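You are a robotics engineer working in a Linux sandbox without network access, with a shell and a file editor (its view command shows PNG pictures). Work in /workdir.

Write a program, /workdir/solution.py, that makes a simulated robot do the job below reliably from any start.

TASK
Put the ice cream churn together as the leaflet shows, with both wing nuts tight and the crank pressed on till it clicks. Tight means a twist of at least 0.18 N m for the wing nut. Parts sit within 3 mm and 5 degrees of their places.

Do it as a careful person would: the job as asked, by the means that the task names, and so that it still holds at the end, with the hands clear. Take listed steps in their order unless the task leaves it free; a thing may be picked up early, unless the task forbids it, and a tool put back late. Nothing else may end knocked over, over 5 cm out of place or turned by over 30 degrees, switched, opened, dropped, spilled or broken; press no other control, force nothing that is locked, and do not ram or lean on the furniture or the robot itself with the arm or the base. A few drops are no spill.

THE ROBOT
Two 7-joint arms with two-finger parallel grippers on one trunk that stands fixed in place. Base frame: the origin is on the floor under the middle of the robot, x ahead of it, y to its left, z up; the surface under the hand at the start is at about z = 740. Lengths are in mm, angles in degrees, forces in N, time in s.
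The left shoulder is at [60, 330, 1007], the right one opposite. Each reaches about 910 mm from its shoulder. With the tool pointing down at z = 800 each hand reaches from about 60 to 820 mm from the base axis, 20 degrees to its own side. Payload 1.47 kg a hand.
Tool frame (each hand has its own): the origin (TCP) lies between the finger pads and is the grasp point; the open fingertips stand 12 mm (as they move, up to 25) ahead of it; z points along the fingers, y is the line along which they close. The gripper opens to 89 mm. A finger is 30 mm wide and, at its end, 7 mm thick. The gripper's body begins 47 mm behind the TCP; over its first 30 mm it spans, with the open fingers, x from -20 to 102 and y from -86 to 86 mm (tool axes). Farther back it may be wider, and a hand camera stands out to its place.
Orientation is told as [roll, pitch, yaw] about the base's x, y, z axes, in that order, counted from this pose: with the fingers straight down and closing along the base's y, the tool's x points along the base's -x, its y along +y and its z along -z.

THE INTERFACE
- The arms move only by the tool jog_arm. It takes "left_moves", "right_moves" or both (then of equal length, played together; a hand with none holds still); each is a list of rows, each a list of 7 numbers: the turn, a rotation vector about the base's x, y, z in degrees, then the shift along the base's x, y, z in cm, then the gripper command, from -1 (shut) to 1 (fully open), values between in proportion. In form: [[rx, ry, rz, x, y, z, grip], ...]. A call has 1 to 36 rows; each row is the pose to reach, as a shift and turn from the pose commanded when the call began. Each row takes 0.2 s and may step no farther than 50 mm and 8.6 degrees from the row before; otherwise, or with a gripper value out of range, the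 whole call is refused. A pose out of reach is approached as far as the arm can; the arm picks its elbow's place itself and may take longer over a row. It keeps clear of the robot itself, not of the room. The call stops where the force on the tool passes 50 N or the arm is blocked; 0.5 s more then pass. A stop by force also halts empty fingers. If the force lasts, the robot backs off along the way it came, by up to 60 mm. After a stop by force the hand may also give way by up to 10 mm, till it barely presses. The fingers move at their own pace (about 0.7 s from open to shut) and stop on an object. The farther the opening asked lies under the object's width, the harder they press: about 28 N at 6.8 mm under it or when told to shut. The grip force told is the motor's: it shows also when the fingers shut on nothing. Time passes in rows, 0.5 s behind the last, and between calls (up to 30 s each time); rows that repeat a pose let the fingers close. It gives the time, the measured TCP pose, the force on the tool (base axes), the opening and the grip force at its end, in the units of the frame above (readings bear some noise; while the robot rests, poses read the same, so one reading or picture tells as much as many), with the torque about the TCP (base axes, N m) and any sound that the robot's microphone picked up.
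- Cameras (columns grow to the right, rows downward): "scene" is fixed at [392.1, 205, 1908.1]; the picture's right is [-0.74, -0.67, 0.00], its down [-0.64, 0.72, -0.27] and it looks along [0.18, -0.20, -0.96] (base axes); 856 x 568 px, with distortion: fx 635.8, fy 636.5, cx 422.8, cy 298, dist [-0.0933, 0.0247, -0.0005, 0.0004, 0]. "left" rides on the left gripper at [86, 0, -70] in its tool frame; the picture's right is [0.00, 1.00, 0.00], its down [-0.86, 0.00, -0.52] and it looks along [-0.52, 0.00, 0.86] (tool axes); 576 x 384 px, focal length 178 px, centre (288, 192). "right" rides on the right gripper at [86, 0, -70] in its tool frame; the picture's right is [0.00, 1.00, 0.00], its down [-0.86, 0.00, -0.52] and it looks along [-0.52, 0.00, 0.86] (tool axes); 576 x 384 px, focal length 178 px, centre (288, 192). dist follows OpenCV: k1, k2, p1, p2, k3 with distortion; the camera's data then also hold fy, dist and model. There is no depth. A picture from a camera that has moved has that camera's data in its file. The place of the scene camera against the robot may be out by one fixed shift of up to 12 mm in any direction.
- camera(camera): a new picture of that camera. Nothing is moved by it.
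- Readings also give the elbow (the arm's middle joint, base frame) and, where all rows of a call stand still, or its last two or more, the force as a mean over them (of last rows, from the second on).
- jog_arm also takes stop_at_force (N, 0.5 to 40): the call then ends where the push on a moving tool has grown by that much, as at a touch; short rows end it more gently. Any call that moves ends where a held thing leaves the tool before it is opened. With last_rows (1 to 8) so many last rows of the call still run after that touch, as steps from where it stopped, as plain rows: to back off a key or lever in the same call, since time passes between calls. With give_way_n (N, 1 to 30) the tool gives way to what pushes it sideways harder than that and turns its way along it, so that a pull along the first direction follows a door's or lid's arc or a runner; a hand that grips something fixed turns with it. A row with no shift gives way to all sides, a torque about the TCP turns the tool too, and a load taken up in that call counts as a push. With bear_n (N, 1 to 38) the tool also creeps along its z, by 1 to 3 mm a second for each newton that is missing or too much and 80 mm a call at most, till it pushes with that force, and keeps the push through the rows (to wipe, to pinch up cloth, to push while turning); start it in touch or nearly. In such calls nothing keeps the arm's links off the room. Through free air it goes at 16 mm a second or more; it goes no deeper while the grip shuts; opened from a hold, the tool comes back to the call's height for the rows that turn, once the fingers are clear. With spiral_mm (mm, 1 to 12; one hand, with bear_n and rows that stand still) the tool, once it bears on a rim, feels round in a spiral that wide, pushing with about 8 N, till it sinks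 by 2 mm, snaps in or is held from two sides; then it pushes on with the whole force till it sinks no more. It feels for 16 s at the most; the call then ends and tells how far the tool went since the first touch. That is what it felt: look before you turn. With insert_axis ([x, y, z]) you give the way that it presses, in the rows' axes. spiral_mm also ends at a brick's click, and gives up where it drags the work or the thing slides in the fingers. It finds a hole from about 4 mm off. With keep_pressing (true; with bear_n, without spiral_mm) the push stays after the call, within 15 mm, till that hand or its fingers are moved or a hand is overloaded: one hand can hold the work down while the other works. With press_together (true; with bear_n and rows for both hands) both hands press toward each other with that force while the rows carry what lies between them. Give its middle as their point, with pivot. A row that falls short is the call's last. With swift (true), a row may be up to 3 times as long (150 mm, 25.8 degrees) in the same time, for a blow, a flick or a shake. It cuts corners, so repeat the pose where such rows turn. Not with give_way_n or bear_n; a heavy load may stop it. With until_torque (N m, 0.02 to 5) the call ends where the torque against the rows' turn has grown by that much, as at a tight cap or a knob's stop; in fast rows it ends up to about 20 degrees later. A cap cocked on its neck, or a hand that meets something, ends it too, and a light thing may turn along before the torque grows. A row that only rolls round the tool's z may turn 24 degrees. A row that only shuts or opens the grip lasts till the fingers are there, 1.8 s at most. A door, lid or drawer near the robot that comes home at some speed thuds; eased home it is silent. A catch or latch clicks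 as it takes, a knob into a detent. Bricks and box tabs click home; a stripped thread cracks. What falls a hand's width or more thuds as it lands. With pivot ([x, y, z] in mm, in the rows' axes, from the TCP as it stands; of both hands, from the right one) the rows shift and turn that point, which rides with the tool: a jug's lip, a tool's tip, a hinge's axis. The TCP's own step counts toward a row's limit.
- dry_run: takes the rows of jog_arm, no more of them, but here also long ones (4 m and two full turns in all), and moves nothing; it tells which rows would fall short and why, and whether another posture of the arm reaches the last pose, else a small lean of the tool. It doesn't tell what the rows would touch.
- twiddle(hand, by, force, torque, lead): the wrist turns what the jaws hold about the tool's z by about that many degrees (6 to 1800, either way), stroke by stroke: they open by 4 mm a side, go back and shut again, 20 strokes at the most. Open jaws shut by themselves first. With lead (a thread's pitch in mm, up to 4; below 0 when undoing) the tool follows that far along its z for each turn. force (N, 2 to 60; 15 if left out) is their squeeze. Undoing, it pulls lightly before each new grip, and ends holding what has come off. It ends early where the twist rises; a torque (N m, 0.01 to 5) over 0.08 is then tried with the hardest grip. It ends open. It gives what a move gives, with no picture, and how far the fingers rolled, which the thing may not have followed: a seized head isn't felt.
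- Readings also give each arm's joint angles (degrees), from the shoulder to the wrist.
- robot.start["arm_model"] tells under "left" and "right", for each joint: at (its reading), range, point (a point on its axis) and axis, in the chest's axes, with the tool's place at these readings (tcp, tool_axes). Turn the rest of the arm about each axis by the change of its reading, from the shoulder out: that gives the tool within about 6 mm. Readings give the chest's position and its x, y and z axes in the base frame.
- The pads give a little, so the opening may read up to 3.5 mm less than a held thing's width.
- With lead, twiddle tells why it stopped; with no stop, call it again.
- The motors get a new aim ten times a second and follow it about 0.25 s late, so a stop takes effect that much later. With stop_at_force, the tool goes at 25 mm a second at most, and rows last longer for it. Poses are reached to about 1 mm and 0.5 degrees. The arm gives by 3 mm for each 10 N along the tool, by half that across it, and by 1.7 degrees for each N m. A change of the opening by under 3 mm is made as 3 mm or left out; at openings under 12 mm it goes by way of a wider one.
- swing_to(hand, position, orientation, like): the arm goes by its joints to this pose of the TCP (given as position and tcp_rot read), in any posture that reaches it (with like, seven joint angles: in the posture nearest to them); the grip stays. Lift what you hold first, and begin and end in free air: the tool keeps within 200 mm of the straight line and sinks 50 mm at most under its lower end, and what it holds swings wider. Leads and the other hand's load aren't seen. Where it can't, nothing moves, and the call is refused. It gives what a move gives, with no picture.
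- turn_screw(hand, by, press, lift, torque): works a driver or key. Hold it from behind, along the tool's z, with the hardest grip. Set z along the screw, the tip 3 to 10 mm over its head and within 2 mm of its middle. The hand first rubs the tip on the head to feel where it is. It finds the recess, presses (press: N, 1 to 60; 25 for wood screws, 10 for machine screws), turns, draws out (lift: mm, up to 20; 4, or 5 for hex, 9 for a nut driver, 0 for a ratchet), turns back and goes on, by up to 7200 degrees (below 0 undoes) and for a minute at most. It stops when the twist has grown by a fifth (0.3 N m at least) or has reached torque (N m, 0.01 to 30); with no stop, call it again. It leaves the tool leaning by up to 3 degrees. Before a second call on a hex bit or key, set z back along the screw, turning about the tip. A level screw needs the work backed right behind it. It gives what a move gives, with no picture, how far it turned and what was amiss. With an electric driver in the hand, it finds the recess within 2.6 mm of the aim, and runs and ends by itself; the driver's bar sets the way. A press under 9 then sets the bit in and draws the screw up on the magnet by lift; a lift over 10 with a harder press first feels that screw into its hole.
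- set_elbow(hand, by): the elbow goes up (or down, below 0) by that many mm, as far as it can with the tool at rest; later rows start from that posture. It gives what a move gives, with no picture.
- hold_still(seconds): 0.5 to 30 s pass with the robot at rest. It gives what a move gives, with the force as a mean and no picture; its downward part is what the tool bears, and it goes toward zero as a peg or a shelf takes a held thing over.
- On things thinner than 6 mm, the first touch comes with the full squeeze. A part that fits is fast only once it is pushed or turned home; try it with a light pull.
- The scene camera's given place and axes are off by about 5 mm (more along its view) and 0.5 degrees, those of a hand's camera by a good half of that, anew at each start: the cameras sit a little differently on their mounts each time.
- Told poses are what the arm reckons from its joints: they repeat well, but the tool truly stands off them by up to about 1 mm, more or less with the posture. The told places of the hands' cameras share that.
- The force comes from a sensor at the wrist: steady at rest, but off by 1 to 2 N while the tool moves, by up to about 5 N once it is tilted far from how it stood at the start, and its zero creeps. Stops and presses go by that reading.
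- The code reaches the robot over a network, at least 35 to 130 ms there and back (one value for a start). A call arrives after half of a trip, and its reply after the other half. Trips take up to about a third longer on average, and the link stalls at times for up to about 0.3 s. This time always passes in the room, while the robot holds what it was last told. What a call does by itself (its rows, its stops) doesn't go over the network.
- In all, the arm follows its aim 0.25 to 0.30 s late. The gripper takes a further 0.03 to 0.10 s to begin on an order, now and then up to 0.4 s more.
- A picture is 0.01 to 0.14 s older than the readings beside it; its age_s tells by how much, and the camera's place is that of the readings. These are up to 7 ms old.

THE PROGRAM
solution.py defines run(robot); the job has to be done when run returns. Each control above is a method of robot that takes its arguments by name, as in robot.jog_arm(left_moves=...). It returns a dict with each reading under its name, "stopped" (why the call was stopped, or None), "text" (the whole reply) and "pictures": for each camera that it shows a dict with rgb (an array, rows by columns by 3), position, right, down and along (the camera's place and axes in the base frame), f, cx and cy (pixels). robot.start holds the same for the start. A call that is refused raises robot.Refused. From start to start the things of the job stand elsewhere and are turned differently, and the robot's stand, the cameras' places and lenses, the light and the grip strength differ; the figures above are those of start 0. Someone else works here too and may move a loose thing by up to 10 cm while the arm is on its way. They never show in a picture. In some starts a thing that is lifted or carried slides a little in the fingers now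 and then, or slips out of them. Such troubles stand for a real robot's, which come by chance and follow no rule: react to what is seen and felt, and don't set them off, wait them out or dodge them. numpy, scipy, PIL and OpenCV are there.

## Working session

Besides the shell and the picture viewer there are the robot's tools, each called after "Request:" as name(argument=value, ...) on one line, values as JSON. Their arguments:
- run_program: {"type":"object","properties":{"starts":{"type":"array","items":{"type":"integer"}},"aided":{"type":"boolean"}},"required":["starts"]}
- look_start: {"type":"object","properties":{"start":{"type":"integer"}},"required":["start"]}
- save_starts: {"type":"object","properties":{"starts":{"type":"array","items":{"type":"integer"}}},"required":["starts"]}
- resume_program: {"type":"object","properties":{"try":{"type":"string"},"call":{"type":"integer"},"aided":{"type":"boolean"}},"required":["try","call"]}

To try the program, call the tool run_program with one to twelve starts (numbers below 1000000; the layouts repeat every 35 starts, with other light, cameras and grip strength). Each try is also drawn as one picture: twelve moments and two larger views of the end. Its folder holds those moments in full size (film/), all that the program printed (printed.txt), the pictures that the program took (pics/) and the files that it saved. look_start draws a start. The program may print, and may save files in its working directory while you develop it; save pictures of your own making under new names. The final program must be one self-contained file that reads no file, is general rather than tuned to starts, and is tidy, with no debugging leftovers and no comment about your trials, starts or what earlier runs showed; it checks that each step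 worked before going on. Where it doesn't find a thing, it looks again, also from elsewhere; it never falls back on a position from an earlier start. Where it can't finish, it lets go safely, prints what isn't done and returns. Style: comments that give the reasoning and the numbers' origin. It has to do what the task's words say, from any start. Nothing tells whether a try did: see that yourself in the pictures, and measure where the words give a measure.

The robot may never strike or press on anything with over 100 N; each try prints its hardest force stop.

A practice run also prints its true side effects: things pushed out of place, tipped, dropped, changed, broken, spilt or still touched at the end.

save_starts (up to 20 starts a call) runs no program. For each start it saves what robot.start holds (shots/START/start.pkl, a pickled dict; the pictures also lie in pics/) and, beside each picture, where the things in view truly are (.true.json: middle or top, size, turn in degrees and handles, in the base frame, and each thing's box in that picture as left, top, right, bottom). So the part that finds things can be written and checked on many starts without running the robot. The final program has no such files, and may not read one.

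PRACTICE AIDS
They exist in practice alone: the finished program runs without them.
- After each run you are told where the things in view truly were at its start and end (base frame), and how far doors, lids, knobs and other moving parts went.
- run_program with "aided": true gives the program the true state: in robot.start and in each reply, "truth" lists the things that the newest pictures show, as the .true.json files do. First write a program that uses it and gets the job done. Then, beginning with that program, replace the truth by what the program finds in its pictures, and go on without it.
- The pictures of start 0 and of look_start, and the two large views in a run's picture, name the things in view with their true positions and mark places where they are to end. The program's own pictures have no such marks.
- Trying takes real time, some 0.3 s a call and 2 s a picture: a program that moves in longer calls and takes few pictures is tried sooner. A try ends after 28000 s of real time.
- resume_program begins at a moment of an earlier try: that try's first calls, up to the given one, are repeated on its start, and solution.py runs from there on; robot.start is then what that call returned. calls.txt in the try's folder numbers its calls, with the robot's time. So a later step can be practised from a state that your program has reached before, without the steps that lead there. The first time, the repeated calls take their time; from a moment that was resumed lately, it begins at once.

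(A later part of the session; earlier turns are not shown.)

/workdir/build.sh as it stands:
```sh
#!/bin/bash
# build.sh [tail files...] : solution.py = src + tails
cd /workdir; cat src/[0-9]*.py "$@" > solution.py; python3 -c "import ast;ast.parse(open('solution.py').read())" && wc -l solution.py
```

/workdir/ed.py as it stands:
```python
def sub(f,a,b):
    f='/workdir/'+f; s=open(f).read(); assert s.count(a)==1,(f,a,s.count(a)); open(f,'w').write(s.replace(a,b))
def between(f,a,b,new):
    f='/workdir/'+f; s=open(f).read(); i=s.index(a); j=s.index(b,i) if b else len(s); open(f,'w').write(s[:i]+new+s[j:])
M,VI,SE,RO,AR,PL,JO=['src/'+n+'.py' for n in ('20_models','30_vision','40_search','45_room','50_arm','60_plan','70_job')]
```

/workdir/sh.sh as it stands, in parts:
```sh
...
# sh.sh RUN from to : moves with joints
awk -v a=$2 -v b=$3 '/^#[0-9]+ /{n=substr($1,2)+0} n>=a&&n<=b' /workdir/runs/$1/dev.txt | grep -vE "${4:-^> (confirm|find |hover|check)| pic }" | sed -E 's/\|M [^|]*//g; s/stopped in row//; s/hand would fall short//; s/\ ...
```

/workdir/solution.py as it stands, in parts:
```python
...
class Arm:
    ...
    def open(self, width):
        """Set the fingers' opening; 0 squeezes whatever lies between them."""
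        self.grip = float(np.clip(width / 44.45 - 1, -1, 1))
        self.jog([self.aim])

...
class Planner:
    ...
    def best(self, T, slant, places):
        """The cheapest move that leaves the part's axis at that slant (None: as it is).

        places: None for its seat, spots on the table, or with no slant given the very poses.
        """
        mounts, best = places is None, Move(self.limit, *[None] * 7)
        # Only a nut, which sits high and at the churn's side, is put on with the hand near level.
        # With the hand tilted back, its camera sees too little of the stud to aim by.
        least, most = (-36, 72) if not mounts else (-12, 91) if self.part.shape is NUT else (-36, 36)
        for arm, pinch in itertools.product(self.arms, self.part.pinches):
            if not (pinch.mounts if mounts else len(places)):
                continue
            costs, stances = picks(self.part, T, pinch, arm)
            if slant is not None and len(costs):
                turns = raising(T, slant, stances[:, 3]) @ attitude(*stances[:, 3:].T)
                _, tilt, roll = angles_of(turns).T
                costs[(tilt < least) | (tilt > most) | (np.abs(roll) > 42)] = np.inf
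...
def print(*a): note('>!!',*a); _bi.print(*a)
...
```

```bash
cd /workdir; f(){ grep -B$3 -A$4 -m1 "$2" runs/036_start$1/dev.txt | sed -e 's/|M [^|]*//' | cut -c1-200; echo; }; f 213 "!! dasher" 9 0; f 242 "!! crank: the arm fell" 9 0;  grep "^>" runs/036_start217/dev.txt | grep -B10 -A8 "keeps moving" | cut -c1-140
```

```text
#109 196 l 3 |p 654.0 -101.4 999.5|a -64.3 12.9 0.7|F -0.4 0.0 -1.1|o 12.0|J 24 64 54 24 -44 89 -21|  {'left hand out of reach, approached as far as the arm can': 'row 2 (row 2: the arm is stretched; 
#110 197 l 2 |p 654.5 -101.0 999.2|a -64.3 12.9 0.7|F -0.5 -0.4 -1.0|o 12.0|J 25 65 54 22 -44 89 -21|  {'left hand out of reach, approached as far as the arm can': 'row 1 (row 1: the arm is stretched;
#112 203 l 21 |p 763.0 276.8 904.6|a 9.6 7.0 0.5|F -0.1 0.3 -1.2|o 12.0|J -17 55 44 58 -39 73 30|  
#113 pic 25 left 
> check_hold dasher pinch moved -2.2 -0.0 2.9 turn -0.1 -0.4 1.1 agree 0.62 err -0.2 -0.3 0.1 t0 y163 
#114 204 l 2 |p 764.7 277.0 892.6|a 10.8 7.6 0.2|F 0.2 0.5 -1.4|o 12.0|J -19 56 46 60 -42 71 33|  
#115 207 l 11 {'stop_at_force': 3}|p 764.8 277.1 877.6|a 10.8 7.6 0.2|F 0.4 0.0 -0.1|o 12.0|J -19 56 45 61 -42 69 33| stopped in row 11 (left hand): FORCE;  
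#116 208 l 1 |p 764.8 277.1 877.5|a 10.8 7.6 0.2|F 0.2 0.2 -0.1|o 30.0|J -19 56 45 61 -42 69 33|  
#117 210 l 3 |p 761.4 276.3 922.5|a 10.8 7.6 0.2|F 0.1 0.2 -0.2|o 30.0|J -18 53 46 58 -40 74 32|  
>!! dasher: the arm fell short

#588 1074 r 2 |p 611.9 47.0 971.3|a 4.6 10.5 0.0|F 0.7 -0.6 -0.2|o 24.1|J 175 -65 -92 68 -75 92 60|  
#589 1075 r 2 |p 612.4 46.9 971.5|a 4.6 10.5 0.0|F 0.5 -0.6 -0.3|o 24.1|J 175 -65 -92 68 -75 92 60|  {'right hand out of reach, approached as far as the arm can': 'row 1 (row 1: joint 1 at its end (1 
#591 1078 r 13 |p 482.7 -104.1 800.9|a 50.2 9.5 -0.4|F 0.7 0.0 -0.4|o 24.1|J 129 -77 -91 128 -85 73 26|  
#592 pic 85 right 
> check_hold crank pinch moved -0.6 0.2 -0.2 turn 0.4 0.2 -0.4 agree 0.67 err 1.0 -2.0 0.2 t1 y-36 
#593 1080 r 2 |p 483.1 -103.3 785.6|a 50.1 9.5 -0.5|F 0.5 -0.3 -0.8|o 24.1|J 130 -77 -93 128 -86 71 27|  
#594 1082 r 11 {'stop_at_force': 3}|p 483.2 -102.5 771.7|a 50.1 9.5 -0.4|F 0.9 -0.3 -0.3|o 24.1|J 130 -78 -95 127 -88 71 27| stopped in row 10 (right hand): FORCE;  
#595 1083 r 1 |p 483.2 -102.4 771.7|a 50.1 9.5 -0.4|F 0.7 -0.1 -0.2|o 42.0|J 130 -78 -95 127 -88 71 27|  
#596 1084 r 3 |p 480.1 -105.6 816.6|a 50.1 9.2 -0.7|F 0.8 -0.3 -0.2|o 42.0|J 128 -75 -89 128 -82 74 26|  
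>!! crank: the arm fell short

> find right wing nut False max0.73 last0.32 w(12,)  [3s]
> plan right wing nut L11 r M c3.5 az-125 t-0 r0>az15 t90 px-0 d6.4 w34 
> confirm right wing nut True max0.70 last0.70 d 1.4 0.5 3.6 err 1.2 -0.1 -0.8 t90 y-34 
> hover False roll0 (675.0 -418.7 750.6) yaw-34 lean113.0 
> plan right wing nut L11 r lean90@473,-33 c4.4 az56 t5 r0>az16 t-18 px3 d2.6 w34 
> confirm right wing nut True max0.75 last0.75 d -1.5 -1.8 -3.5 err -0.7 -2.7 0.1 t90 y-34 
> hover False roll-0 (673.5 -420.5 747.1) yaw-34 lean90.0 
> plan right wing nut L11 r M c3.4 az-124 t-0 r0>az15 t90 px-0 d6.5 w34 
> confirm right wing nut True max0.69 last0.69 d 1.4 2.0 3.5 err 1.1 -0.0 -0.8 t90 y-34 
> hover False roll-0 (674.9 -418.5 750.6) yaw-34 lean113.0 
>!! right wing nut: it keeps moving
> hands_clear 
> advance ===== right wing nut #285
> confirm pail True max0.73 last0.73 d -0.2 0.0 0.0 err 0.6 -0.6 0.2 t0 y-90 
> confirm right wing nut True max0.74 last0.74 d -1.7 0.1 -3.7 err -1.1 -0.6 -0.1 t90 y-34 
> confirm left wing nut True max0.74 last0.74 d -0.4 0.8 0.0 err -0.2 1.0 0.1 t90 y58 
> confirm crank True max0.76 last0.76 d -0.7 0.2 0.0 err -0.9 -1.6 0.0 t88 y-95 
> find right wing nut False max0.74 last0.32 w(12,)  [3s]
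> plan right wing nut L11 r M c3.5 az-124 t-0 r0>az15 t90 px0 d6.3 w34 
```

```bash
cd /workdir; cp -r src v/src_ctx9c; ./build.sh; awk 'length>120' solution.py; grep -n -i -E "truth|trial|debug|run [0-9]|start [0-9]|earlier|open\(['\"]|pickle|\.json|print\(" solution.py; python3 -m pyflakes solution.py 2>&1 | head; cat src/10_geometry.py | sed -n 1,60p; grep -n "#\|\"\"\"" src/10_geometry.py src/30_vision.py src/40_search.py | cut -d: -f3- | sed 's/^ *//' | tail -n +8 | cut -c1-150
```

```text
2168 solution.py
2127:                print(f"{part.name}: {trouble}")
2168:    print("Not done: " + "; ".join(job.faults()) if job.faults() else "The churn is put together.")
python3.13: No module named pyflakes
"""Put the ice cream churn together: can, dasher, lid, gear bridge, two wing nuts, and crank.

The hands' cameras survey the work top, and models of the parts are fitted to the edges in their
pictures. Each part is then picked, stood up by tilting the hand (set down and taken anew where one
move cannot do that), lined up with its seat by sight, and lowered by feel. Every step is checked by
grip, force, sound or a picture; after a setback the part is looked for again and the step planned anew.
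"""
import collections
import contextlib
import functools
import heapq
import itertools
import re

import cv2
import numpy as np
from scipy import ndimage
from scipy.spatial import ConvexHull
from scipy.spatial.transform import Rotation

TABLE = 740.0                       # height of the work top, from the robot's description
UP = np.array([0.0, 0.0, 1.0])


# ---------------------------------------------------------------- poses (4 x 4, mm and degrees)

def pose(turn=None, place=(0, 0, 0)):
    T = np.eye(4)
    T[:3, :3] = np.eye(3) if turn is None else turn
    T[:3, 3] = place
    return T


def spin(x=0.0, y=0.0, z=0.0):
    """Rotation matrix of a rotation vector."""
    return Rotation.from_rotvec([x, y, z], degrees=True).as_matrix()


def turn_of(R):
    """Rotation vector of a rotation matrix."""
    return Rotation.from_matrix(R).as_rotvec(degrees=True)


def inverse(T):
    return np.linalg.inv(T)


def apply(T, points):
    return np.asarray(points, float) @ T[:3, :3].T + T[:3, 3]


def shifted(T, by):
    return pose(T[:3, :3], T[:3, 3] + by)


def length(v):
    return np.linalg.norm(v, axis=-1)


def unit(v):
# ---------------------------------------------------------------- shapes made of convex solids
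"""Corners of a solid of revolution about z, from (radius, height) pairs."""
"""Corners of a plate in the x-z plane, from (x, z) pairs."""
"""Copies of a solid, evenly spaced about z."""
"""Convex solids, each given as (material, corners), with samples of their edges and faces.
"""
# Where facets of a round surface meet there is no edge to be seen, save at the outline.
"""Which points have a solid, grown by margin, between them and the eye."""
"""How far points lie inside the shape; below 0, about how far outside."""
# Faces seen at a grazing angle lie so near the outline that their colour is mixed.
"""Directions all round, and for each a few edge and face samples that show from there."""
z, a = 1 - k / 80, k * np.pi * (3 - 5 ** 0.5)                  # a Fibonacci spiral
# A small patch of another colour tells as much as a large one.
# ---------------------------------------------------------------- pictures
# The hand camera as the robot's description gives it, in the tool frame (columns: right, down, along).
"""Values of an image at fractional pixels (... x 2); zero outside of it."""
grid = np.resize(flat, (rows, 1024, 2))              # OpenCV limits a map's width and height
"""A picture from a hand's camera, with what is needed to lay shapes over it."""
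# The camera's told axes are finer than the tool's told angles, so they give the tool's turn.
"""Pixels that show neither the hand nor one of the covers, given as (shape, pose)."""
"""Where each pixel's ray meets the plane of the work top."""
"""Logarithms of the colours: their differences do not depend on how bright the light is."""
"""Per pixel: brightness, red over green, and green over blue."""
"""Per pixel: the gradient as a vector of twice its angle, and its square."""
"""Direction of the edges within about blur pixels; weak in clutter and on plain ground."""
t = self.tensor / (self.tensor[..., 2:] + 0.02 ** 2)       # 2 % a pixel is well over the grain
"""How well each pixel's colour, taken against the work top's, suits a material (0 to 1)."""
"""For each pixel: how far along its normal the likeliest edge lies, and its strength."""
peaks = here * (here > before) * (here >= after) * (agrees > 0.6)       # within 27 degrees
# A faint edge near by is preferred to a strong one far off.
"""Points and tangents of the edges of a shape that the view shows, in the shape's frame."""
# Grown a little, so that the cover's own outline is not taken for the shape's.
"""The numbers that lay projected edges on the pictures' edges, by robust least squares.
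"""
trust = ramp(np.concatenate([m[-1] for m in matches]), 3, 25)       # grey levels a pixel
# Neighbouring samples share their errors, hence a whole pixel as each one's spread.
"""A small motion: a rotation vector about a pivot, then a shift."""
"""Refine a shape's pose. spread: mm along and degrees about the given axes."""
"""Points and tangents of the finger pads' outline; farther back the links join it."""
"""Correct the mounts of the cameras that took each group of views, and the things' poses.
"""
# ---------------------------------------------------------------- finding things
"""Pixels that look at the stretch of work top right in front of the robot."""
"""The work top's colour in one camera: that of most plain pixels."""
"""Pixels of bare work top: plain, of its hue, and broadly joined to the stretch near the robot."""
# Shadows are softer than any outline, and they hardly change the tint.
"""How well the shape, so turned, suits the view with its origin at each place; NaN if unseen."""
"""Share of the shape's edges that the picture has, its colours' likeness, and the share in view."""
"""How well the pictures bear out a pose (0 to 1), from the best two that show it; None if none does.
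"""
"""Refine place and heading. The height gives a little, as the arm's own reckoning may be off."""
"""The same for a part that may have rocked: let it tip freely, then lay it on the nearest rest."""
if sum(rest[2] @ T[2, :3] > 0.87 for rest in part.rests) > 1:           # within 30 degrees
"""Above 0 if the can's ends look as the pose has them, below 0 if they look swapped.
"""
"""Above 0 if the dasher's stem shows where the pose has it, below 0 if it is missing there."""
"""The pose, or the same turned end for end: the can and the dasher's blades fit either way."""
"""The best few of the poses with that turn and with the middle at those places: (score, pose)."""
# A likeness in several views counts for more than one in a single view.
"""The best poses that lie well apart."""
"""The best poses of a part resting with its middle near one of the places: (support, pose)."""
"""Likely poses of a part in any attitude, let down onto a height map with its middle over the places."""
# The best are shaken by less and less, and the best of those kept.
```

```bash
cd /workdir; PYTHONPATH=. python3 - <<'E'
from ed import *
sub(PL,"        # With the hand tilted back, its camera sees too little of the stud to aim by.\n","        # A nut, high up at the churn's side, can go on with the hand level; tilted back, it is hard to line up.\n")
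E
./build.sh; awk 'length>120' solution.py; python3 - <<'E'
import ast,re,collections
s=open('solution.py').read(); t=ast.parse(s)
names=[n.name for n in ast.walk(t) if isinstance(n,(ast.FunctionDef,ast.ClassDef))]+[x.id for n in t.body if isinstance(n,ast.Assign) for g in n.targets for x in ast.walk(g) if isinstance(x,ast.Name)]+[a.asname or a.name for n in t.body if isinstance(n,(ast.Import,ast.ImportFrom)) for a in n.names]
print([n for n in names if len(re.findall(r'\b'+n+r'\b',s))<2])
E
cp solution.py v/final_a.py
```

```text
2168 solution.py
[]
```

Request:
run_program(starts=[350,351,352,353,354,355,356,357,358,359,360,361], aided=false)

```text
start 350: the program ran to its end; ended at 1036 s after 571 calls; force stops 0; side effects: none; picture: runs/037_start350/film.png
truly, at the start (base frame, mm): cream can middle [753.0, 233.0, 792.0], turned -37.0 degrees; dasher middle [591.0, 313.0, 809.0], turned 73.0 degrees; can lid middle [579.0, 209.0, 752.0], turned 76.0 degrees; gear bridge middle [478.0, -16.0, 761.0], turned 69.0 degrees; wing nut middle [680.0, -325.0, 747.0], turned -80.0 degrees; wing nut middle [826.0, -259.0, 747.0], turned 85.0 degrees; crank middle [689.0, -212.0, 752.0], turned 106.0 degrees; wafer tin middle [715.0, 560.0, 800.0], turned -62.0 degrees
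truly, at the end (base frame, mm): cream can middle [658.0, 0.0, 804.0], turned -84.0 degrees; can lid middle [658.0, -1.0, 861.0], turned 38.0 degrees; gear bridge middle [658.0, 1.0, 898.0], turned 89.0 degrees; wing nut middle [656.0, -97.0, 896.0], turned -135.0 degrees; wing nut middle [658.0, 97.0, 896.0], turned -174.0 degrees; crank middle [658.0, -30.0, 929.0], turned -89.0 degrees
solution.py:835: RuntimeWarning: overflow encountered in multiply
  return cv2.distanceTransform((~mask).astype(np.uint8), cv2.DIST_L2, 5) * CELL
lid: it slipped out of the fingers
right wing nut: it slipped out of the fingers
left wing nut: it slipped out of the fingers
crank: it slipped out of the fingers
The churn is put together.

start 351: the program ran to its end; ended at 891 s after 471 calls; force stops 0; side effects: none; picture: runs/037_start351/film.png
truly, at the start (base frame, mm): cream can middle [736.0, 109.0, 792.0], turned 33.0 degrees; dasher middle [505.0, 118.0, 809.0], turned 49.0 degrees; can lid middle [482.0, -165.0, 752.0], turned 3.0 degrees; gear bridge middle [692.0, -387.0, 761.0], turned -90.0 degrees; wing nut middle [461.0, -1.0, 747.0], turned -6.0 degrees; wing nut middle [612.0, -428.0, 747.0], turned -23.0 degrees; crank middle [592.0, -262.0, 752.0], turned -18.0 degrees; ice cream pail middle [655.0, -100.0, 816.0], turned -90.0 degrees
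truly, at the end (base frame, mm): cream can middle [657.0, -99.0, 804.0], turned 30.0 degrees; can lid middle [658.0, -98.0, 861.0], turned 75.0 degrees; gear bridge middle [657.0, -99.0, 898.0], turned -89.0 degrees; wing nut middle [654.0, -2.0, 896.0], turned 28.0 degrees; wing nut middle [658.0, -196.0, 896.0], turned 160.0 degrees; crank middle [658.0, -130.0, 929.0], turned -88.0 degrees
solution.py:835: RuntimeWarning: overflow encountered in multiply
  return cv2.distanceTransform((~mask).astype(np.uint8), cv2.DIST_L2, 5) * CELL
right wing nut: there is no free way
right wing nut: it slipped out of the fingers
The churn is put together.

start 352: the program ran to its end; ended at 935 s after 489 calls; force stops 0; side effects: none; picture: runs/037_start352/film.png
truly, at the start (base frame, mm): cream can middle [559.0, 86.0, 792.0], turned 49.0 degrees; dasher middle [380.0, 177.0, 809.0], turned 44.0 degrees; can lid middle [633.0, 253.0, 752.0], turned 144.0 degrees; gear bridge middle [605.0, -358.0, 761.0], turned -121.0 degrees; wing nut middle [435.0, -72.0, 747.0], turned -66.0 degrees; wing nut middle [764.0, -28.0, 747.0], turned 41.0 degrees; crank middle [757.0, -362.0, 752.0], turned -91.0 degrees; ice cream pail middle [605.0, -100.0, 816.0], turned -90.0 degrees
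truly, at the end (base frame, mm): cream can middle [604.0, -100.0, 804.0], turned 22.0 degrees; can lid middle [605.0, -101.0, 861.0], turned 109.0 degrees; gear bridge middle [604.0, -101.0, 898.0], turned -91.0 degrees; wing nut middle [603.0, -198.0, 896.0], turned 77.0 degrees; wing nut middle [605.0, -4.0, 896.0], turned 56.0 degrees; crank middle [604.0, -132.0, 929.0], turned -90.0 degrees; wafer tin middle [665.0, 460.0, 800.0], turned -62.0 degrees
solution.py:835: RuntimeWarning: overflow encountered in multiply
  return cv2.distanceTransform((~mask).astype(np.uint8), cv2.DIST_L2, 5) * CELL
The churn is put together.

start 353: the program ran to its end; ended at 1176 s after 600 calls; force stops 0; side effects: none; picture: runs/037_start353/film.png
truly, at the start (base frame, mm): cream can middle [505.0, -25.0, 792.0], turned 39.0 degrees; dasher middle [760.0, 277.0, 809.0], turned 164.0 degrees; can lid middle [613.0, 159.0, 752.0], turned 155.0 degrees; gear bridge middle [734.0, -447.0, 761.0], turned -76.0 degrees; wing nut middle [468.0, -172.0, 747.0], turned -164.0 degrees; wing nut middle [464.0, -238.0, 747.0], turned 44.0 degrees; crank middle [670.0, -277.0, 752.0], turned 27.0 degrees; ice cream pail middle [655.0, -100.0, 816.0], turned -90.0 degrees
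truly, at the end (base frame, mm): cream can middle [658.0, -115.0, 804.0], turned 51.0 degrees; can lid middle [658.0, -115.0, 861.0], turned 162.0 degrees; gear bridge middle [659.0, -115.0, 898.0], turned -84.0 degrees; wing nut middle [648.0, -19.0, 896.0], turned 75.0 degrees; wing nut middle [668.0, -212.0, 896.0], turned 75.0 degrees; crank middle [662.0, -146.0, 929.0], turned -83.0 degrees
solution.py:835: RuntimeWarning: overflow encountered in multiply
  return cv2.distanceTransform((~mask).astype(np.uint8), cv2.DIST_L2, 5) * CELL
dasher: the pail has been moved
left wing nut: there is no free way
The churn is put together.

start 354: the program ran to its end; ended at 883 s after 463 calls; force stops 0; side effects: none; picture: runs/037_start354/film.png
truly, at the start (base frame, mm): cream can middle [711.0, 125.0, 792.0], turned -100.0 degrees; dasher middle [706.0, 283.0, 809.0], turned 108.0 degrees; can lid middle [492.0, 208.0, 752.0], turned 128.0 degrees; gear bridge middle [652.0, -324.0, 761.0], turned -64.0 degrees; wing nut middle [410.0, -114.0, 747.0], turned 122.0 degrees; wing nut middle [760.0, -295.0, 747.0], turned 94.0 degrees; crank middle [491.0, -359.0, 752.0], turned -132.0 degrees; ice cream pail middle [655.0, -50.0, 816.0], turned -90.0 degrees
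truly, at the end (base frame, mm): cream can middle [657.0, -49.0, 804.0], turned -109.0 degrees; can lid middle [658.0, -49.0, 861.0], turned 101.0 degrees; gear bridge middle [658.0, -49.0, 898.0], turned -91.0 degrees; wing nut middle [659.0, 47.0, 896.0], turned 59.0 degrees; wing nut middle [655.0, -147.0, 896.0], turned 69.0 degrees; crank middle [657.0, -80.0, 929.0], turned -92.0 degrees
solution.py:835: RuntimeWarning: overflow encountered in multiply
  return cv2.distanceTransform((~mask).astype(np.uint8), cv2.DIST_L2, 5) * CELL
bridge: it has been moved
The churn is put together.

start 355: the program ran to its end; ended at 912 s after 468 calls; force stops 0; side effects: none; picture: runs/037_start355/film.png
truly, at the start (base frame, mm): cream can middle [456.0, 288.0, 792.0], turned 31.0 degrees; dasher middle [537.0, 412.0, 809.0], turned 15.0 degrees; can lid middle [585.0, 217.0, 752.0], turned -130.0 degrees; gear bridge middle [714.0, -254.0, 761.0], turned -65.0 degrees; wing nut middle [458.0, -336.0, 747.0], turned -79.0 degrees; wing nut middle [543.0, -374.0, 747.0], turned 45.0 degrees; crank middle [358.0, -104.0, 752.0], turned 24.0 degrees; ice cream pail middle [605.0, 0.0, 816.0], turned -90.0 degrees
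truly, at the end (base frame, mm): cream can middle [607.0, -1.0, 804.0], turned 4.0 degrees; can lid middle [608.0, -1.0, 861.0], turned -164.0 degrees; gear bridge middle [607.0, 0.0, 898.0], turned -91.0 degrees; wing nut middle [607.0, 96.0, 896.0], turned 63.0 degrees; wing nut middle [605.0, -98.0, 896.0], turned 90.0 degrees; crank middle [607.0, -31.0, 929.0], turned -89.0 degrees
solution.py:835: RuntimeWarning: overflow encountered in multiply
  return cv2.distanceTransform((~mask).astype(np.uint8), cv2.DIST_L2, 5) * CELL
The churn is put together.

start 356: the program ran to its end; ended at 1521 s after 846 calls; force stops 0; side effects: none; picture: runs/037_start356/film.png
truly, at the start (base frame, mm): cream can middle [590.0, 273.0, 792.0], turned -12.0 degrees; dasher middle [666.0, 421.0, 809.0], turned 15.0 degrees; can lid middle [354.0, 297.0, 752.0], turned 178.0 degrees; gear bridge middle [522.0, -246.0, 761.0], turned 57.0 degrees; wing nut middle [749.0, -111.0, 747.0], turned 10.0 degrees; wing nut middle [395.0, 29.0, 747.0], turned 147.0 degrees; crank middle [752.0, -195.0, 752.0], turned 128.0 degrees; ice cream pail middle [605.0, 100.0, 816.0], turned -90.0 degrees; wafer tin middle [665.0, 660.0, 800.0], turned -62.0 degrees
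truly, at the end (base frame, mm): cream can middle [575.0, 118.0, 804.0], turned -45.0 degrees; can lid middle [576.0, 118.0, 861.0], turned -177.0 degrees; gear bridge middle [575.0, 118.0, 898.0], turned 89.0 degrees; wing nut middle [573.0, 22.0, 896.0], turned 89.0 degrees; wing nut middle [575.0, 216.0, 896.0], turned 31.0 degrees; crank middle [575.0, 87.0, 929.0], turned -90.0 degrees; toffee tin middle [665.0, -460.0, 790.0], turned -118.0 degrees
solution.py:835: RuntimeWarning: overflow encountered in multiply
  return cv2.distanceTransform((~mask).astype(np.uint8), cv2.DIST_L2, 5) * CELL
can: it has been moved
solution.py:1482: UserWarning: Gimbal lock detected. Setting third angle to zero since it is not possible to uniquely determine all angles.
  move = self.best(T, 0, self.spots)
right wing nut: it slipped out of the fingers
left wing nut: it slipped out of the fingers
left wing nut: there is no free way
The churn is put together.

start 357: the program ran to its end; ended at 1217 s after 630 calls; force stops 0; side effects: none; picture: runs/037_start357/film.png
truly, at the start (base frame, mm): cream can middle [538.0, 189.0, 792.0], turned -35.0 degrees; dasher middle [452.0, -100.0, 809.0], turned 64.0 degrees; can lid middle [758.0, 152.0, 752.0], turned -8.0 degrees; gear bridge middle [695.0, -318.0, 761.0], turned 179.0 degrees; wing nut middle [667.0, -428.0, 747.0], turned -34.0 degrees; wing nut middle [531.0, -114.0, 747.0], turned 58.0 degrees; crank middle [796.0, -117.0, 752.0], turned -95.0 degrees
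truly, at the end (base frame, mm): cream can middle [620.0, -102.0, 804.0], turned -54.0 degrees; can lid middle [619.0, -102.0, 861.0], turned -29.0 degrees; gear bridge middle [620.0, -102.0, 898.0], turned -91.0 degrees; wing nut middle [617.0, -199.0, 896.0], turned -154.0 degrees; wing nut middle [621.0, -5.0, 896.0], turned 98.0 degrees; crank middle [620.0, -133.0, 929.0], turned -90.0 degrees
solution.py:835: RuntimeWarning: overflow encountered in multiply
  return cv2.distanceTransform((~mask).astype(np.uint8), cv2.DIST_L2, 5) * CELL
can: it has been moved
right wing nut: there is no free way
right wing nut: it slipped out of the fingers
solution.py:1482: UserWarning: Gimbal lock detected. Setting third angle to zero since it is not possible to uniquely determine all angles.
  move = self.best(T, 0, self.spots)
left wing nut: it slipped out of the fingers
crank: it slipped out of the fingers
The churn is put together.

start 358: the program ran to its end; ended at 989 s after 515 calls; force stops 0; side effects: none; picture: runs/037_start358/film.png
truly, at the start (base frame, mm): cream can middle [506.0, 183.0, 792.0], turned -167.0 degrees; dasher middle [608.0, 34.0, 809.0], turned 94.0 degrees; can lid middle [487.0, 2.0, 752.0], turned 176.0 degrees; gear bridge middle [750.0, -405.0, 761.0], turned 96.0 degrees; wing nut middle [521.0, -222.0, 747.0], turned 48.0 degrees; wing nut middle [460.0, -78.0, 747.0], turned -44.0 degrees; crank middle [420.0, -176.0, 752.0], turned 118.0 degrees; ice cream pail middle [655.0, -150.0, 816.0], turned -90.0 degrees
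truly, at the end (base frame, mm): cream can middle [655.0, -150.0, 804.0], turned 178.0 degrees; can lid middle [654.0, -150.0, 861.0], turned 145.0 degrees; gear bridge middle [654.0, -151.0, 898.0], turned 90.0 degrees; wing nut middle [653.0, -248.0, 896.0], turned 42.0 degrees; wing nut middle [655.0, -54.0, 896.0], turned 65.0 degrees; crank middle [654.0, -182.0, 929.0], turned -90.0 degrees
solution.py:835: RuntimeWarning: overflow encountered in multiply
  return cv2.distanceTransform((~mask).astype(np.uint8), cv2.DIST_L2, 5) * CELL
right wing nut: it slipped out of the fingers
left wing nut: there is no free way
left wing nut: it slipped out of the fingers
The churn is put together.

start 359: the program ran to its end; ended at 1050 s after 560 calls; force stops 0; side effects: none; picture: runs/037_start359/film.png
truly, at the start (base frame, mm): cream can middle [627.0, 149.0, 792.0], turned -166.0 degrees; dasher middle [797.0, 157.0, 809.0], turned 54.0 degrees; can lid middle [515.0, 28.0, 752.0], turned 75.0 degrees; gear bridge middle [737.0, -312.0, 761.0], turned -81.0 degrees; wing nut middle [450.0, -209.0, 747.0], turned 142.0 degrees; wing nut middle [581.0, -116.0, 747.0], turned -121.0 degrees; crank middle [516.0, -176.0, 752.0], turned 92.0 degrees; ice cream pail middle [705.0, -50.0, 816.0], turned -90.0 degrees
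truly, at the end (base frame, mm): cream can middle [670.0, -51.0, 804.0], turned 140.0 degrees; can lid middle [671.0, -50.0, 861.0], turned 28.0 degrees; gear bridge middle [669.0, -51.0, 898.0], turned -89.0 degrees; wing nut middle [671.0, -148.0, 896.0], turned 73.0 degrees; wing nut middle [667.0, 46.0, 896.0], turned 85.0 degrees; crank middle [670.0, -82.0, 929.0], turned -88.0 degrees
solution.py:835: RuntimeWarning: overflow encountered in multiply
  return cv2.distanceTransform((~mask).astype(np.uint8), cv2.DIST_L2, 5) * CELL
can: it has slid in the fingers
can: it has been moved
The churn is put together.

start 360: the program ran to its end; ended at 876 s after 454 calls; force stops 0; side effects: none; picture: runs/037_start360/film.png
truly, at the start (base frame, mm): cream can middle [440.0, 123.0, 792.0], turned -173.0 degrees; dasher middle [552.0, 420.0, 809.0], turned -143.0 degrees; can lid middle [712.0, 280.0, 752.0], turned -109.0 degrees; gear bridge middle [631.0, -195.0, 761.0], turned -97.0 degrees; wing nut middle [723.0, -80.0, 747.0], turned -12.0 degrees; wing nut middle [457.0, -8.0, 747.0], turned -113.0 degrees; crank middle [332.0, -75.0, 752.0], turned -52.0 degrees; ice cream pail middle [605.0, 100.0, 816.0], turned -90.0 degrees; toffee tin middle [665.0, -460.0, 790.0], turned -118.0 degrees
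truly, at the end (base frame, mm): cream can middle [605.0, 100.0, 804.0], turned 177.0 degrees; can lid middle [605.0, 100.0, 861.0], turned -80.0 degrees; gear bridge middle [605.0, 100.0, 898.0], turned -89.0 degrees; wing nut middle [605.0, 3.0, 896.0], turned 75.0 degrees; wing nut middle [603.0, 197.0, 896.0], turned 51.0 degrees; crank middle [604.0, 69.0, 929.0], turned -91.0 degrees; toffee tin middle [665.0, -460.0, 790.0], turned -118.0 degrees
solution.py:835: RuntimeWarning: overflow encountered in multiply
  return cv2.distanceTransform((~mask).astype(np.uint8), cv2.DIST_L2, 5) * CELL
The churn is put together.

start 361: the program ran to its end; ended at 1182 s after 625 calls; force stops 1, the hardest at 51 N; side effects: none; picture: runs/037_start361/film.png
truly, at the start (base frame, mm): cream can middle [380.0, 23.0, 792.0], turned 168.0 degrees; dasher middle [752.0, 106.0, 809.0], turned 147.0 degrees; can lid middle [610.0, 188.0, 752.0], turned -23.0 degrees; gear bridge middle [690.0, -399.0, 761.0], turned 108.0 degrees; wing nut middle [410.0, -155.0, 747.0], turned -78.0 degrees; wing nut middle [543.0, -277.0, 747.0], turned 105.0 degrees; crank middle [738.0, -128.0, 752.0], turned -107.0 degrees; ice cream pail middle [605.0, -100.0, 816.0], turned -90.0 degrees; wafer tin middle [665.0, 460.0, 800.0], turned -62.0 degrees
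truly, at the end (base frame, mm): cream can middle [607.0, -101.0, 804.0], turned 169.0 degrees; can lid middle [607.0, -101.0, 861.0], turned -46.0 degrees; gear bridge middle [607.0, -102.0, 898.0], turned 90.0 degrees; wing nut middle [605.0, -4.0, 896.0], turned 40.0 degrees; wing nut middle [606.0, -198.0, 896.0], turned 69.0 degrees; crank middle [607.0, -133.0, 929.0], turned -89.0 degrees; wafer tin middle [665.0, 460.0, 800.0], turned -62.0 degrees
solution.py:835: RuntimeWarning: overflow encountered in multiply
  return cv2.distanceTransform((~mask).astype(np.uint8), cv2.DIST_L2, 5) * CELL
lid: it slipped out of the fingers
crank: it slipped out of the fingers
crank: it slipped out of the fingers
crank: it slipped out of the fingers
The churn is put together.
```

```bash
cd /workdir; cmp solution.py v/final_a.py && echo same; ls runs/037_start353 runs/037_start353/film; ls runs/037_start353/pics | wc -l; cat runs/037_start353/printed.txt; sed -n 60,175p runs/037_start353/calls.txt | awk '{printf "%s:%s:%s ",$1,$2,substr($4,1,3)}'
```

```text
same
runs/037_start353:
calls.txt
film
film.png
pics
printed.txt
solution.py

runs/037_start353/film:
00_0s.png
01_64s.png
02_105s.png
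03_132s.png
04_200s.png
05_281s.png
06_396s.png
07_549s.png
08_759s.png
09_899s.png
10_1056s.png
11_1176s.png
172
solution.py:835: RuntimeWarning: overflow encountered in multiply
  return cv2.distanceTransform((~mask).astype(np.uint8), cv2.DIST_L2, 5) * CELL
dasher: the pail has been moved
left wing nut: there is no free way
The churn is put together.
60:126.7:jog 61:126.8:cam 62:128.0:jog 63:130.8:jog 64:131.9:jog 65:133.2:jog 66:133.8:dry 67:137.7:jog 68:137.9:cam 69:141.4:jog 70:142.6:jog 71:142.7:cam 72:144.2:jog 73:145.2:jog 74:147.5:jog 75:153.0:jog 76:154.3:jog 77:155.2:jog 78:156.5:jog 79:156.6:cam 80:159.6:jog 81:160.6:jog 82:163.0:jog 83:168.4:jog 84:169.9:jog 85:170.8:jog 86:172.1:jog 87:172.3:cam 88:175.5:jog 89:176.6:jog 90:179.8:jog 91:185.2:jog 92:187.7:jog 93:188.5:jog 94:190.0:jog 95:190.1:cam 96:193.9:jog 97:194.4:dry 98:199.5:jog 99:200.4:jog 100:200.5:dry 101:204.1:jog 102:204.2:cam 103:204.4:dry 104:206.3:jog 105:206.4:cam 106:208.6:dry 107:212.4:jog 108:212.6:dry 109:217.3:jog 110:217.4:cam 111:221.4:jog 112:224.2:jog 113:225.3:jog 114:226.6:jog 115:227.6:jog 116:228.9:jog 117:229.1:dry 118:232.7:jog 119:232.9:dry 120:236.5:jog 121:236.6:cam 122:236.9:dry 123:238.7:jog 124:238.8:cam 125:239.6:dry 126:241.5:jog 127:241.6:cam 128:241.7:dry 129:243.8:jog 130:243.9:cam 131:247.3:dry 132:248.8:jog 133:248.9:cam 134:249.1:dry 135:251.1:jog 136:251.2:cam 137:254.8:dry 138:258.9:jog 139:259.1:dry 140:260.1:dry 141:261.3:jog 142:261.7:dry 143:266.9:jog 144:268.1:jog 145:268.2:cam 146:269.5:jog 147:272.8:jog 148:273.9:jog 149:275.2:jog 150:276.0:dry 151:281.2:jog 152:283.9:jog 153:284.0:cam 154:285.4:jog 155:286.7:jog 156:286.8:cam 157:288.3:jog 158:289.4:jog 159:295.9:jog 160:297.0:jog 161:298.2:jog 162:298.3:cam 163:299.0:dry 164:304.8:jog 165:306.1:jog 166:311.4:swi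 167:311.5:dry 168:315.4:jog 169:315.5:cam 170:315.7:dry 171:317.5:jog 172:317.6:cam 173:325.4:dry 174:329.0:jog 175:329.1:dry 
```

View /workdir/runs/037_start353/film.png

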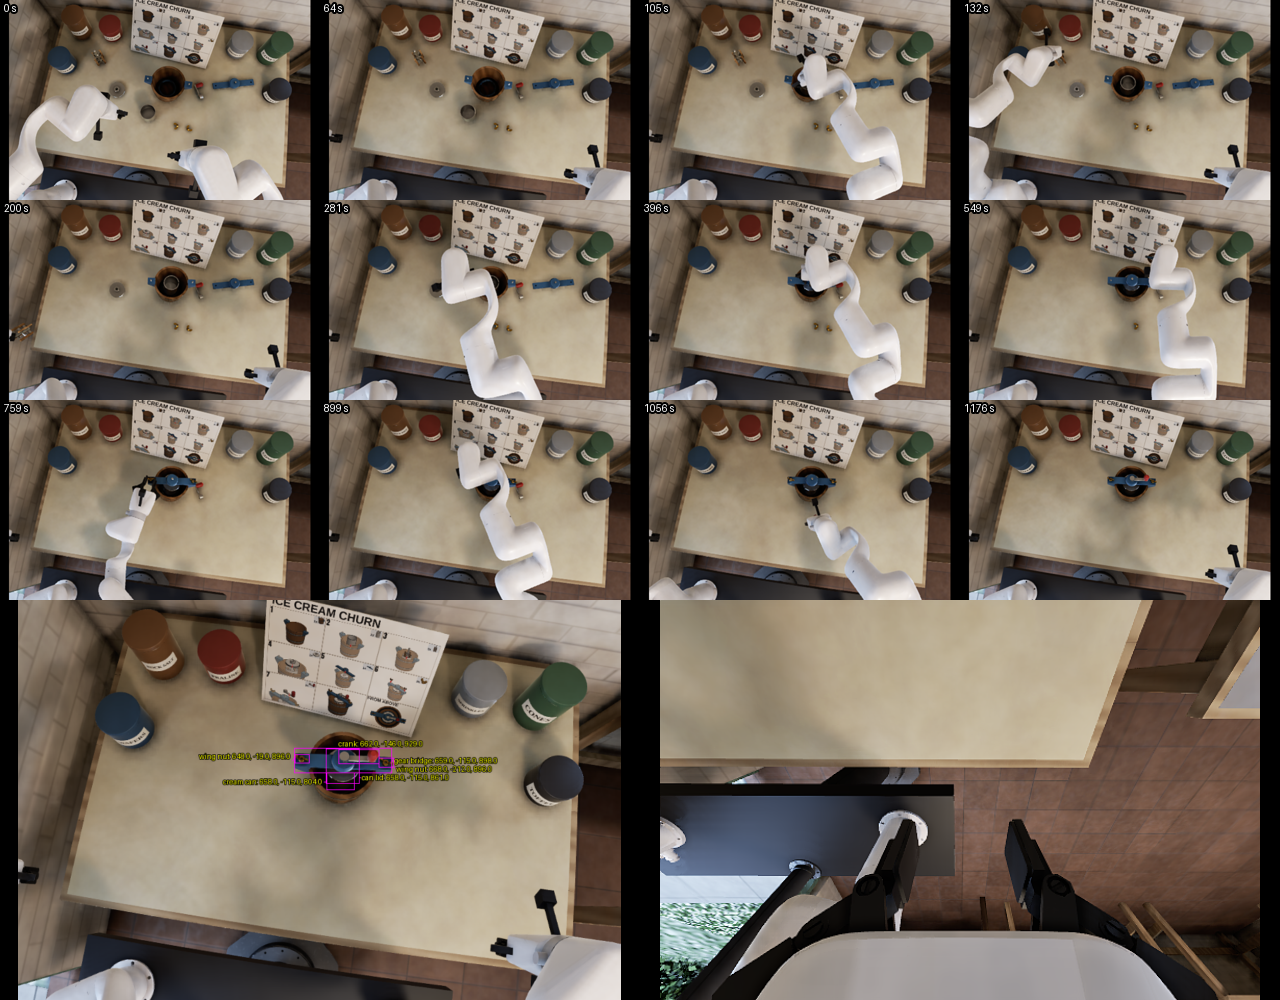

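```bash
cd /workdir && cmp solution.py v/final_a.py && echo same; wc -l solution.py; grep -n "distance_to" -A12 src/45_room.py | head -60; grep -n "def angles_of" -A8 src/*.py; grep -n "angles_of" src/*.py
```

```text
same
2168 solution.py
22:def distance_to(mask):
23-    return cv2.distanceTransform((~mask).astype(np.uint8), cv2.DIST_L2, 5) * CELL
24-
25-
26-def proof(thing):
27-    """The support that is taken as a find: the longer a thing is missing, the less is worth a closer look.
28-
29-    A nut is so small that its inner edges blur, which costs it about a sixth of its support.
30-    """
31-    return max(SURE - 0.08 * (thing.shape is NUT) - 0.04 * thing.misses, FAIR + 0.05)
32-
33-
34-class Room:
--
65:        self.bare |= distance_to(ndimage.binary_fill_holes(self.tops() > 0)) <= 6
66-        kept = thing.pose
67-        self.place(thing, T)
68-        try:
69-            yield
70-        finally:
71-            self.place(thing, kept)
72-
73-    def join(self, part, T):
74-        """Note that a part sits in its seat, at the heading that T has."""
75-        part.seat = pose(spin(z=azimuth((inverse(self.pail.pose) @ T)[:3, 0])), part.seat[:3, 3])
76-        part.mounted = True
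77-        self.place(part, self.pail.pose @ part.seat)
--
94:        unseen = ~self.bare & (distance_to(ndimage.binary_fill_holes(self.tops() > 0)) > 6)
95-        blobs, _ = ndimage.label(cv2.morphologyEx(unseen.astype(np.uint8), cv2.MORPH_OPEN, disc(36)))
96-        # What is smaller than a tin's foot is a part, or a shadow. The pail is not known at first.
97-        least = 60000 if self.pail.pose is None else 11000
98-        return (blobs > 0) & (np.bincount(blobs.ravel())[blobs] * CELL ** 2 > least)
99-
100-    def heights(self, but=None):
101-        """Height map of all that a hand must keep clear of, grown by each of the margins."""
102-        x = CELLS[..., 0]
103-        beyond = self.surroundings() & (x > x[self.bare].min() + 60)    # nothing stands on the robot's side
104-        # The leaflet is the one thing with a long straight foot. It leans back by 30 degrees.
105-        foot = beyond.argmax(0) * CELL
106-        straight = (foot > 600) & (ndimage.morphological_gradient(foot, 50) < 14)
--
118:        possible = (distance_to(self.bare) < broad + 40) & (x > np.percentile(x[self.bare], 1))
119-        if not everywhere:
120-            possible &= self.space(part) > 0.7 * half
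121-        possible, seen = possible[cell_of(places)], False
122-        slack = {CAN: 45, LID: 15, CRANK: 20, DASHER: 15}.get(part.shape, step)     # steel mirrors the table
123-        for view in views:
124-            gap = cv2.distanceTransform(bare_table(view).astype(np.uint8), cv2.DIST_L2, 3)
125-            possible &= sample(gap, view.project(middles)) * view.pixel_size(middles) < slack
126-            seen |= view.sees(middles)
127-        return places[possible & seen]
128-
129-    def overlaps(self, part, T):
130-        """Whether the part would lie in the same space as a known thing."""
--
230:                and distance_to(self.surroundings())[cell_of(centres[-1])] > 125)       # its brackets reach 112
231-
232-    def space(self, but):
233-        """For each cell, the distance to the nearest thing."""
src/50_arm.py:19:def angles_of(T):
src/50_arm.py-20-    """Azimuth, tilt and roll of a tool pose, or of several."""
src/50_arm.py-21-    angles = Rotation.from_matrix(T[..., :3, :3] * (1, -1, -1)).as_euler("ZXY", degrees=True)
src/50_arm.py-22-    return angles[..., [0, 2, 1]] * (1, -1, 1)
src/50_arm.py-23-
src/50_arm.py-24-
src/50_arm.py-25-def poses_of(stances):
src/50_arm.py-26-    """Tool poses from stances: rows of x, y, z, azimuth, tilt and roll."""
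src/50_arm.py-27-    poses = np.tile(np.eye(4), (len(stances), 1, 1))
src/50_arm.py:19:def angles_of(T):
src/50_arm.py:80:        az, tilt, roll = angles_of(T)
src/50_arm.py:131:            self.wound += wrap(angles_of(T)[0] - self.wound)
src/60_plan.py:162:                _, tilt, roll = angles_of(turns).T
src/70_job.py:429:        if angles_of(move.put)[1] > 45:
src/70_job.py:531:            az = end + wrap(angles_of(arm.pose)[0] - end - 90) + 90
```

```bash
cd /workdir && python3 -c "import scipy,numpy;print(scipy.__version__,numpy.__version__)"; sed -n 1,60p src/10_geometry.py; sed -n 10,40p src/50_arm.py; sed -n 150,175p src/60_plan.py; ls -d */ | head -30; ls runs 2>/dev/null | tail -15
```

```text
1.16.1 2.3.5
"""Put the ice cream churn together: can, dasher, lid, gear bridge, two wing nuts, and crank.

The hands' cameras survey the work top, and models of the parts are fitted to the edges in their
pictures. Each part is then picked, stood up by tilting the hand (set down and taken anew where one
move cannot do that), lined up with its seat by sight, and lowered by feel. Every step is checked by
grip, force, sound or a picture; after a setback the part is looked for again and the step planned anew.
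"""
import collections
import contextlib
import functools
import heapq
import itertools
import re

import cv2
import numpy as np
from scipy import ndimage
from scipy.spatial import ConvexHull
from scipy.spatial.transform import Rotation

TABLE = 740.0                       # height of the work top, from the robot's description
UP = np.array([0.0, 0.0, 1.0])


# ---------------------------------------------------------------- poses (4 x 4, mm and degrees)

def pose(turn=None, place=(0, 0, 0)):
    T = np.eye(4)
    T[:3, :3] = np.eye(3) if turn is None else turn
    T[:3, 3] = place
    return T


def spin(x=0.0, y=0.0, z=0.0):
    """Rotation matrix of a rotation vector."""
    return Rotation.from_rotvec([x, y, z], degrees=True).as_matrix()


def turn_of(R):
    """Rotation vector of a rotation matrix."""
    return Rotation.from_matrix(R).as_rotvec(degrees=True)


def inverse(T):
    return np.linalg.inv(T)


def apply(T, points):
    return np.asarray(points, float) @ T[:3, :3].T + T[:3, 3]


def shifted(T, by):
    return pose(T[:3, :3], T[:3, 3] + by)


def length(v):
    return np.linalg.norm(v, axis=-1)


def unit(v):
    """A setback that only a few more tries are spent on."""


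def attitude(az, tilt, roll=0.0):
    """The tool's turn: its camera faces az, and tilt swings the fingers from straight down that way."""
    angles = np.stack(np.broadcast_arrays(az, roll, -tilt), -1)
    return Rotation.from_euler("ZXY", angles, degrees=True).as_matrix() * (1, -1, -1)


def angles_of(T):
    """Azimuth, tilt and roll of a tool pose, or of several."""
    angles = Rotation.from_matrix(T[..., :3, :3] * (1, -1, -1)).as_euler("ZXY", degrees=True)
    return angles[..., [0, 2, 1]] * (1, -1, 1)


def poses_of(stances):
    """Tool poses from stances: rows of x, y, z, azimuth, tilt and roll."""
    poses = np.tile(np.eye(4), (len(stances), 1, 1))
    poses[:, :3, :3], poses[:, :3, 3] = attitude(*stances[:, 3:].T), stances[:, :3]
    return poses


def rows_through(stances):
    """Poses from the first stance through the others, within the 50 mm and 8.6 degrees of a row."""
    rows = []
    for a, b in zip(stances, stances[1:]):
        count = int(max(length(b[:3] - a[:3]) / 35, np.abs(b[3:] - a[3:]).sum() / 8)) + 1
        rows += [*np.linspace(a, b, count + 1)[1:], b]          # the arm follows a row late
    return list(poses_of(np.array(rows)))


        places: None for its seat, spots on the table, or with no slant given the very poses.
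        """
        mounts, best = places is None, Move(self.limit, *[None] * 7)
        # Only a nut, which sits high and at the churn's side, is put on with the hand near level.
        # A nut, high up at the churn's side, can go on with the hand level; tilted back, it is hard to line up.
        least, most = (-36, 72) if not mounts else (-12, 91) if self.part.shape is NUT else (-36, 36)
        for arm, pinch in itertools.product(self.arms, self.part.pinches):
            if not (pinch.mounts if mounts else len(places)):
                continue
            costs, stances = picks(self.part, T, pinch, arm)
            if slant is not None and len(costs):
                turns = raising(T, slant, stances[:, 3]) @ attitude(*stances[:, 3:].T)
                _, tilt, roll = angles_of(turns).T
                costs[(tilt < least) | (tilt > most) | (np.abs(roll) > 42)] = np.inf
            puts = collections.Counter()
            for k in np.argsort(costs):
                if costs[k] >= best.cost:
                    break
                # Picks that differ by a few mm fare alike: a handful of each attitude will do.
                angles = tuple(stances[k, 3:])
                cost = np.inf if puts[angles] > 5 else costs[k] + self.hindrance(T, pinch, stances[k])
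                if cost >= best.cost:
                    continue
                puts[angles] += 1
                pick = poses_of(stances[k:k + 1])[0]
                hold = inverse(pick) @ T
__pycache__/
pics/
runs/
shots/
src/
start0/
v/
036_start239
036_start242
036_start244
037_start350
037_start351
037_start352
037_start353
037_start354
037_start355
037_start356
037_start357
037_start358
037_start359
037_start360
037_start361
```

```bash
cd /workdir && cat ev.sh; cat build.sh; d=$(ls -d */037* 2>/dev/null | head -20); echo $d; grep -h -i -A1 "warning" $(find . -path '*037*' -name printed.txt) | sort | uniq -c
```

```text
#!/bin/bash
# ev.sh RUN [from-call] [to-call] : events + stops
awk -v a=${2:-0} -v b=${3:-99999} '/^#[0-9]+ /{n=substr($1,2)+0} n>=a&&n<=b' /workdir/runs/$1/dev.txt | grep -E "${4:-^>|blocked|left the}" | grep -vE "confirm.*(True|None)|hands_clear" | sed -E 's/\|M [^|]*//; s/stopped in row//; s/right wing nut/Rnut/; s/left wing nut/Lnut/' | cut -c1-${W:-150}
#!/bin/bash
# build.sh [tail files...] : solution.py = src + tails
cd /workdir; cat src/[0-9]*.py "$@" > solution.py; python3 -c "import ast;ast.parse(open('solution.py').read())" && wc -l solution.py
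runs/037_start350 runs/037_start351 runs/037_start352 runs/037_start353 runs/037_start354 runs/037_start355 runs/037_start356 runs/037_start357 runs/037_start358 runs/037_start359 runs/037_start360 runs/037_start361
      2   move = self.best(T, 0, self.spots)
     12   return cv2.distanceTransform((~mask).astype(np.uint8), cv2.DIST_L2, 5) * CELL
     13 --
      2 solution.py:1482: UserWarning: Gimbal lock detected. Setting third angle to zero since it is not possible to uniquely determine all angles.
     12 solution.py:835: RuntimeWarning: overflow encountered in multiply
```

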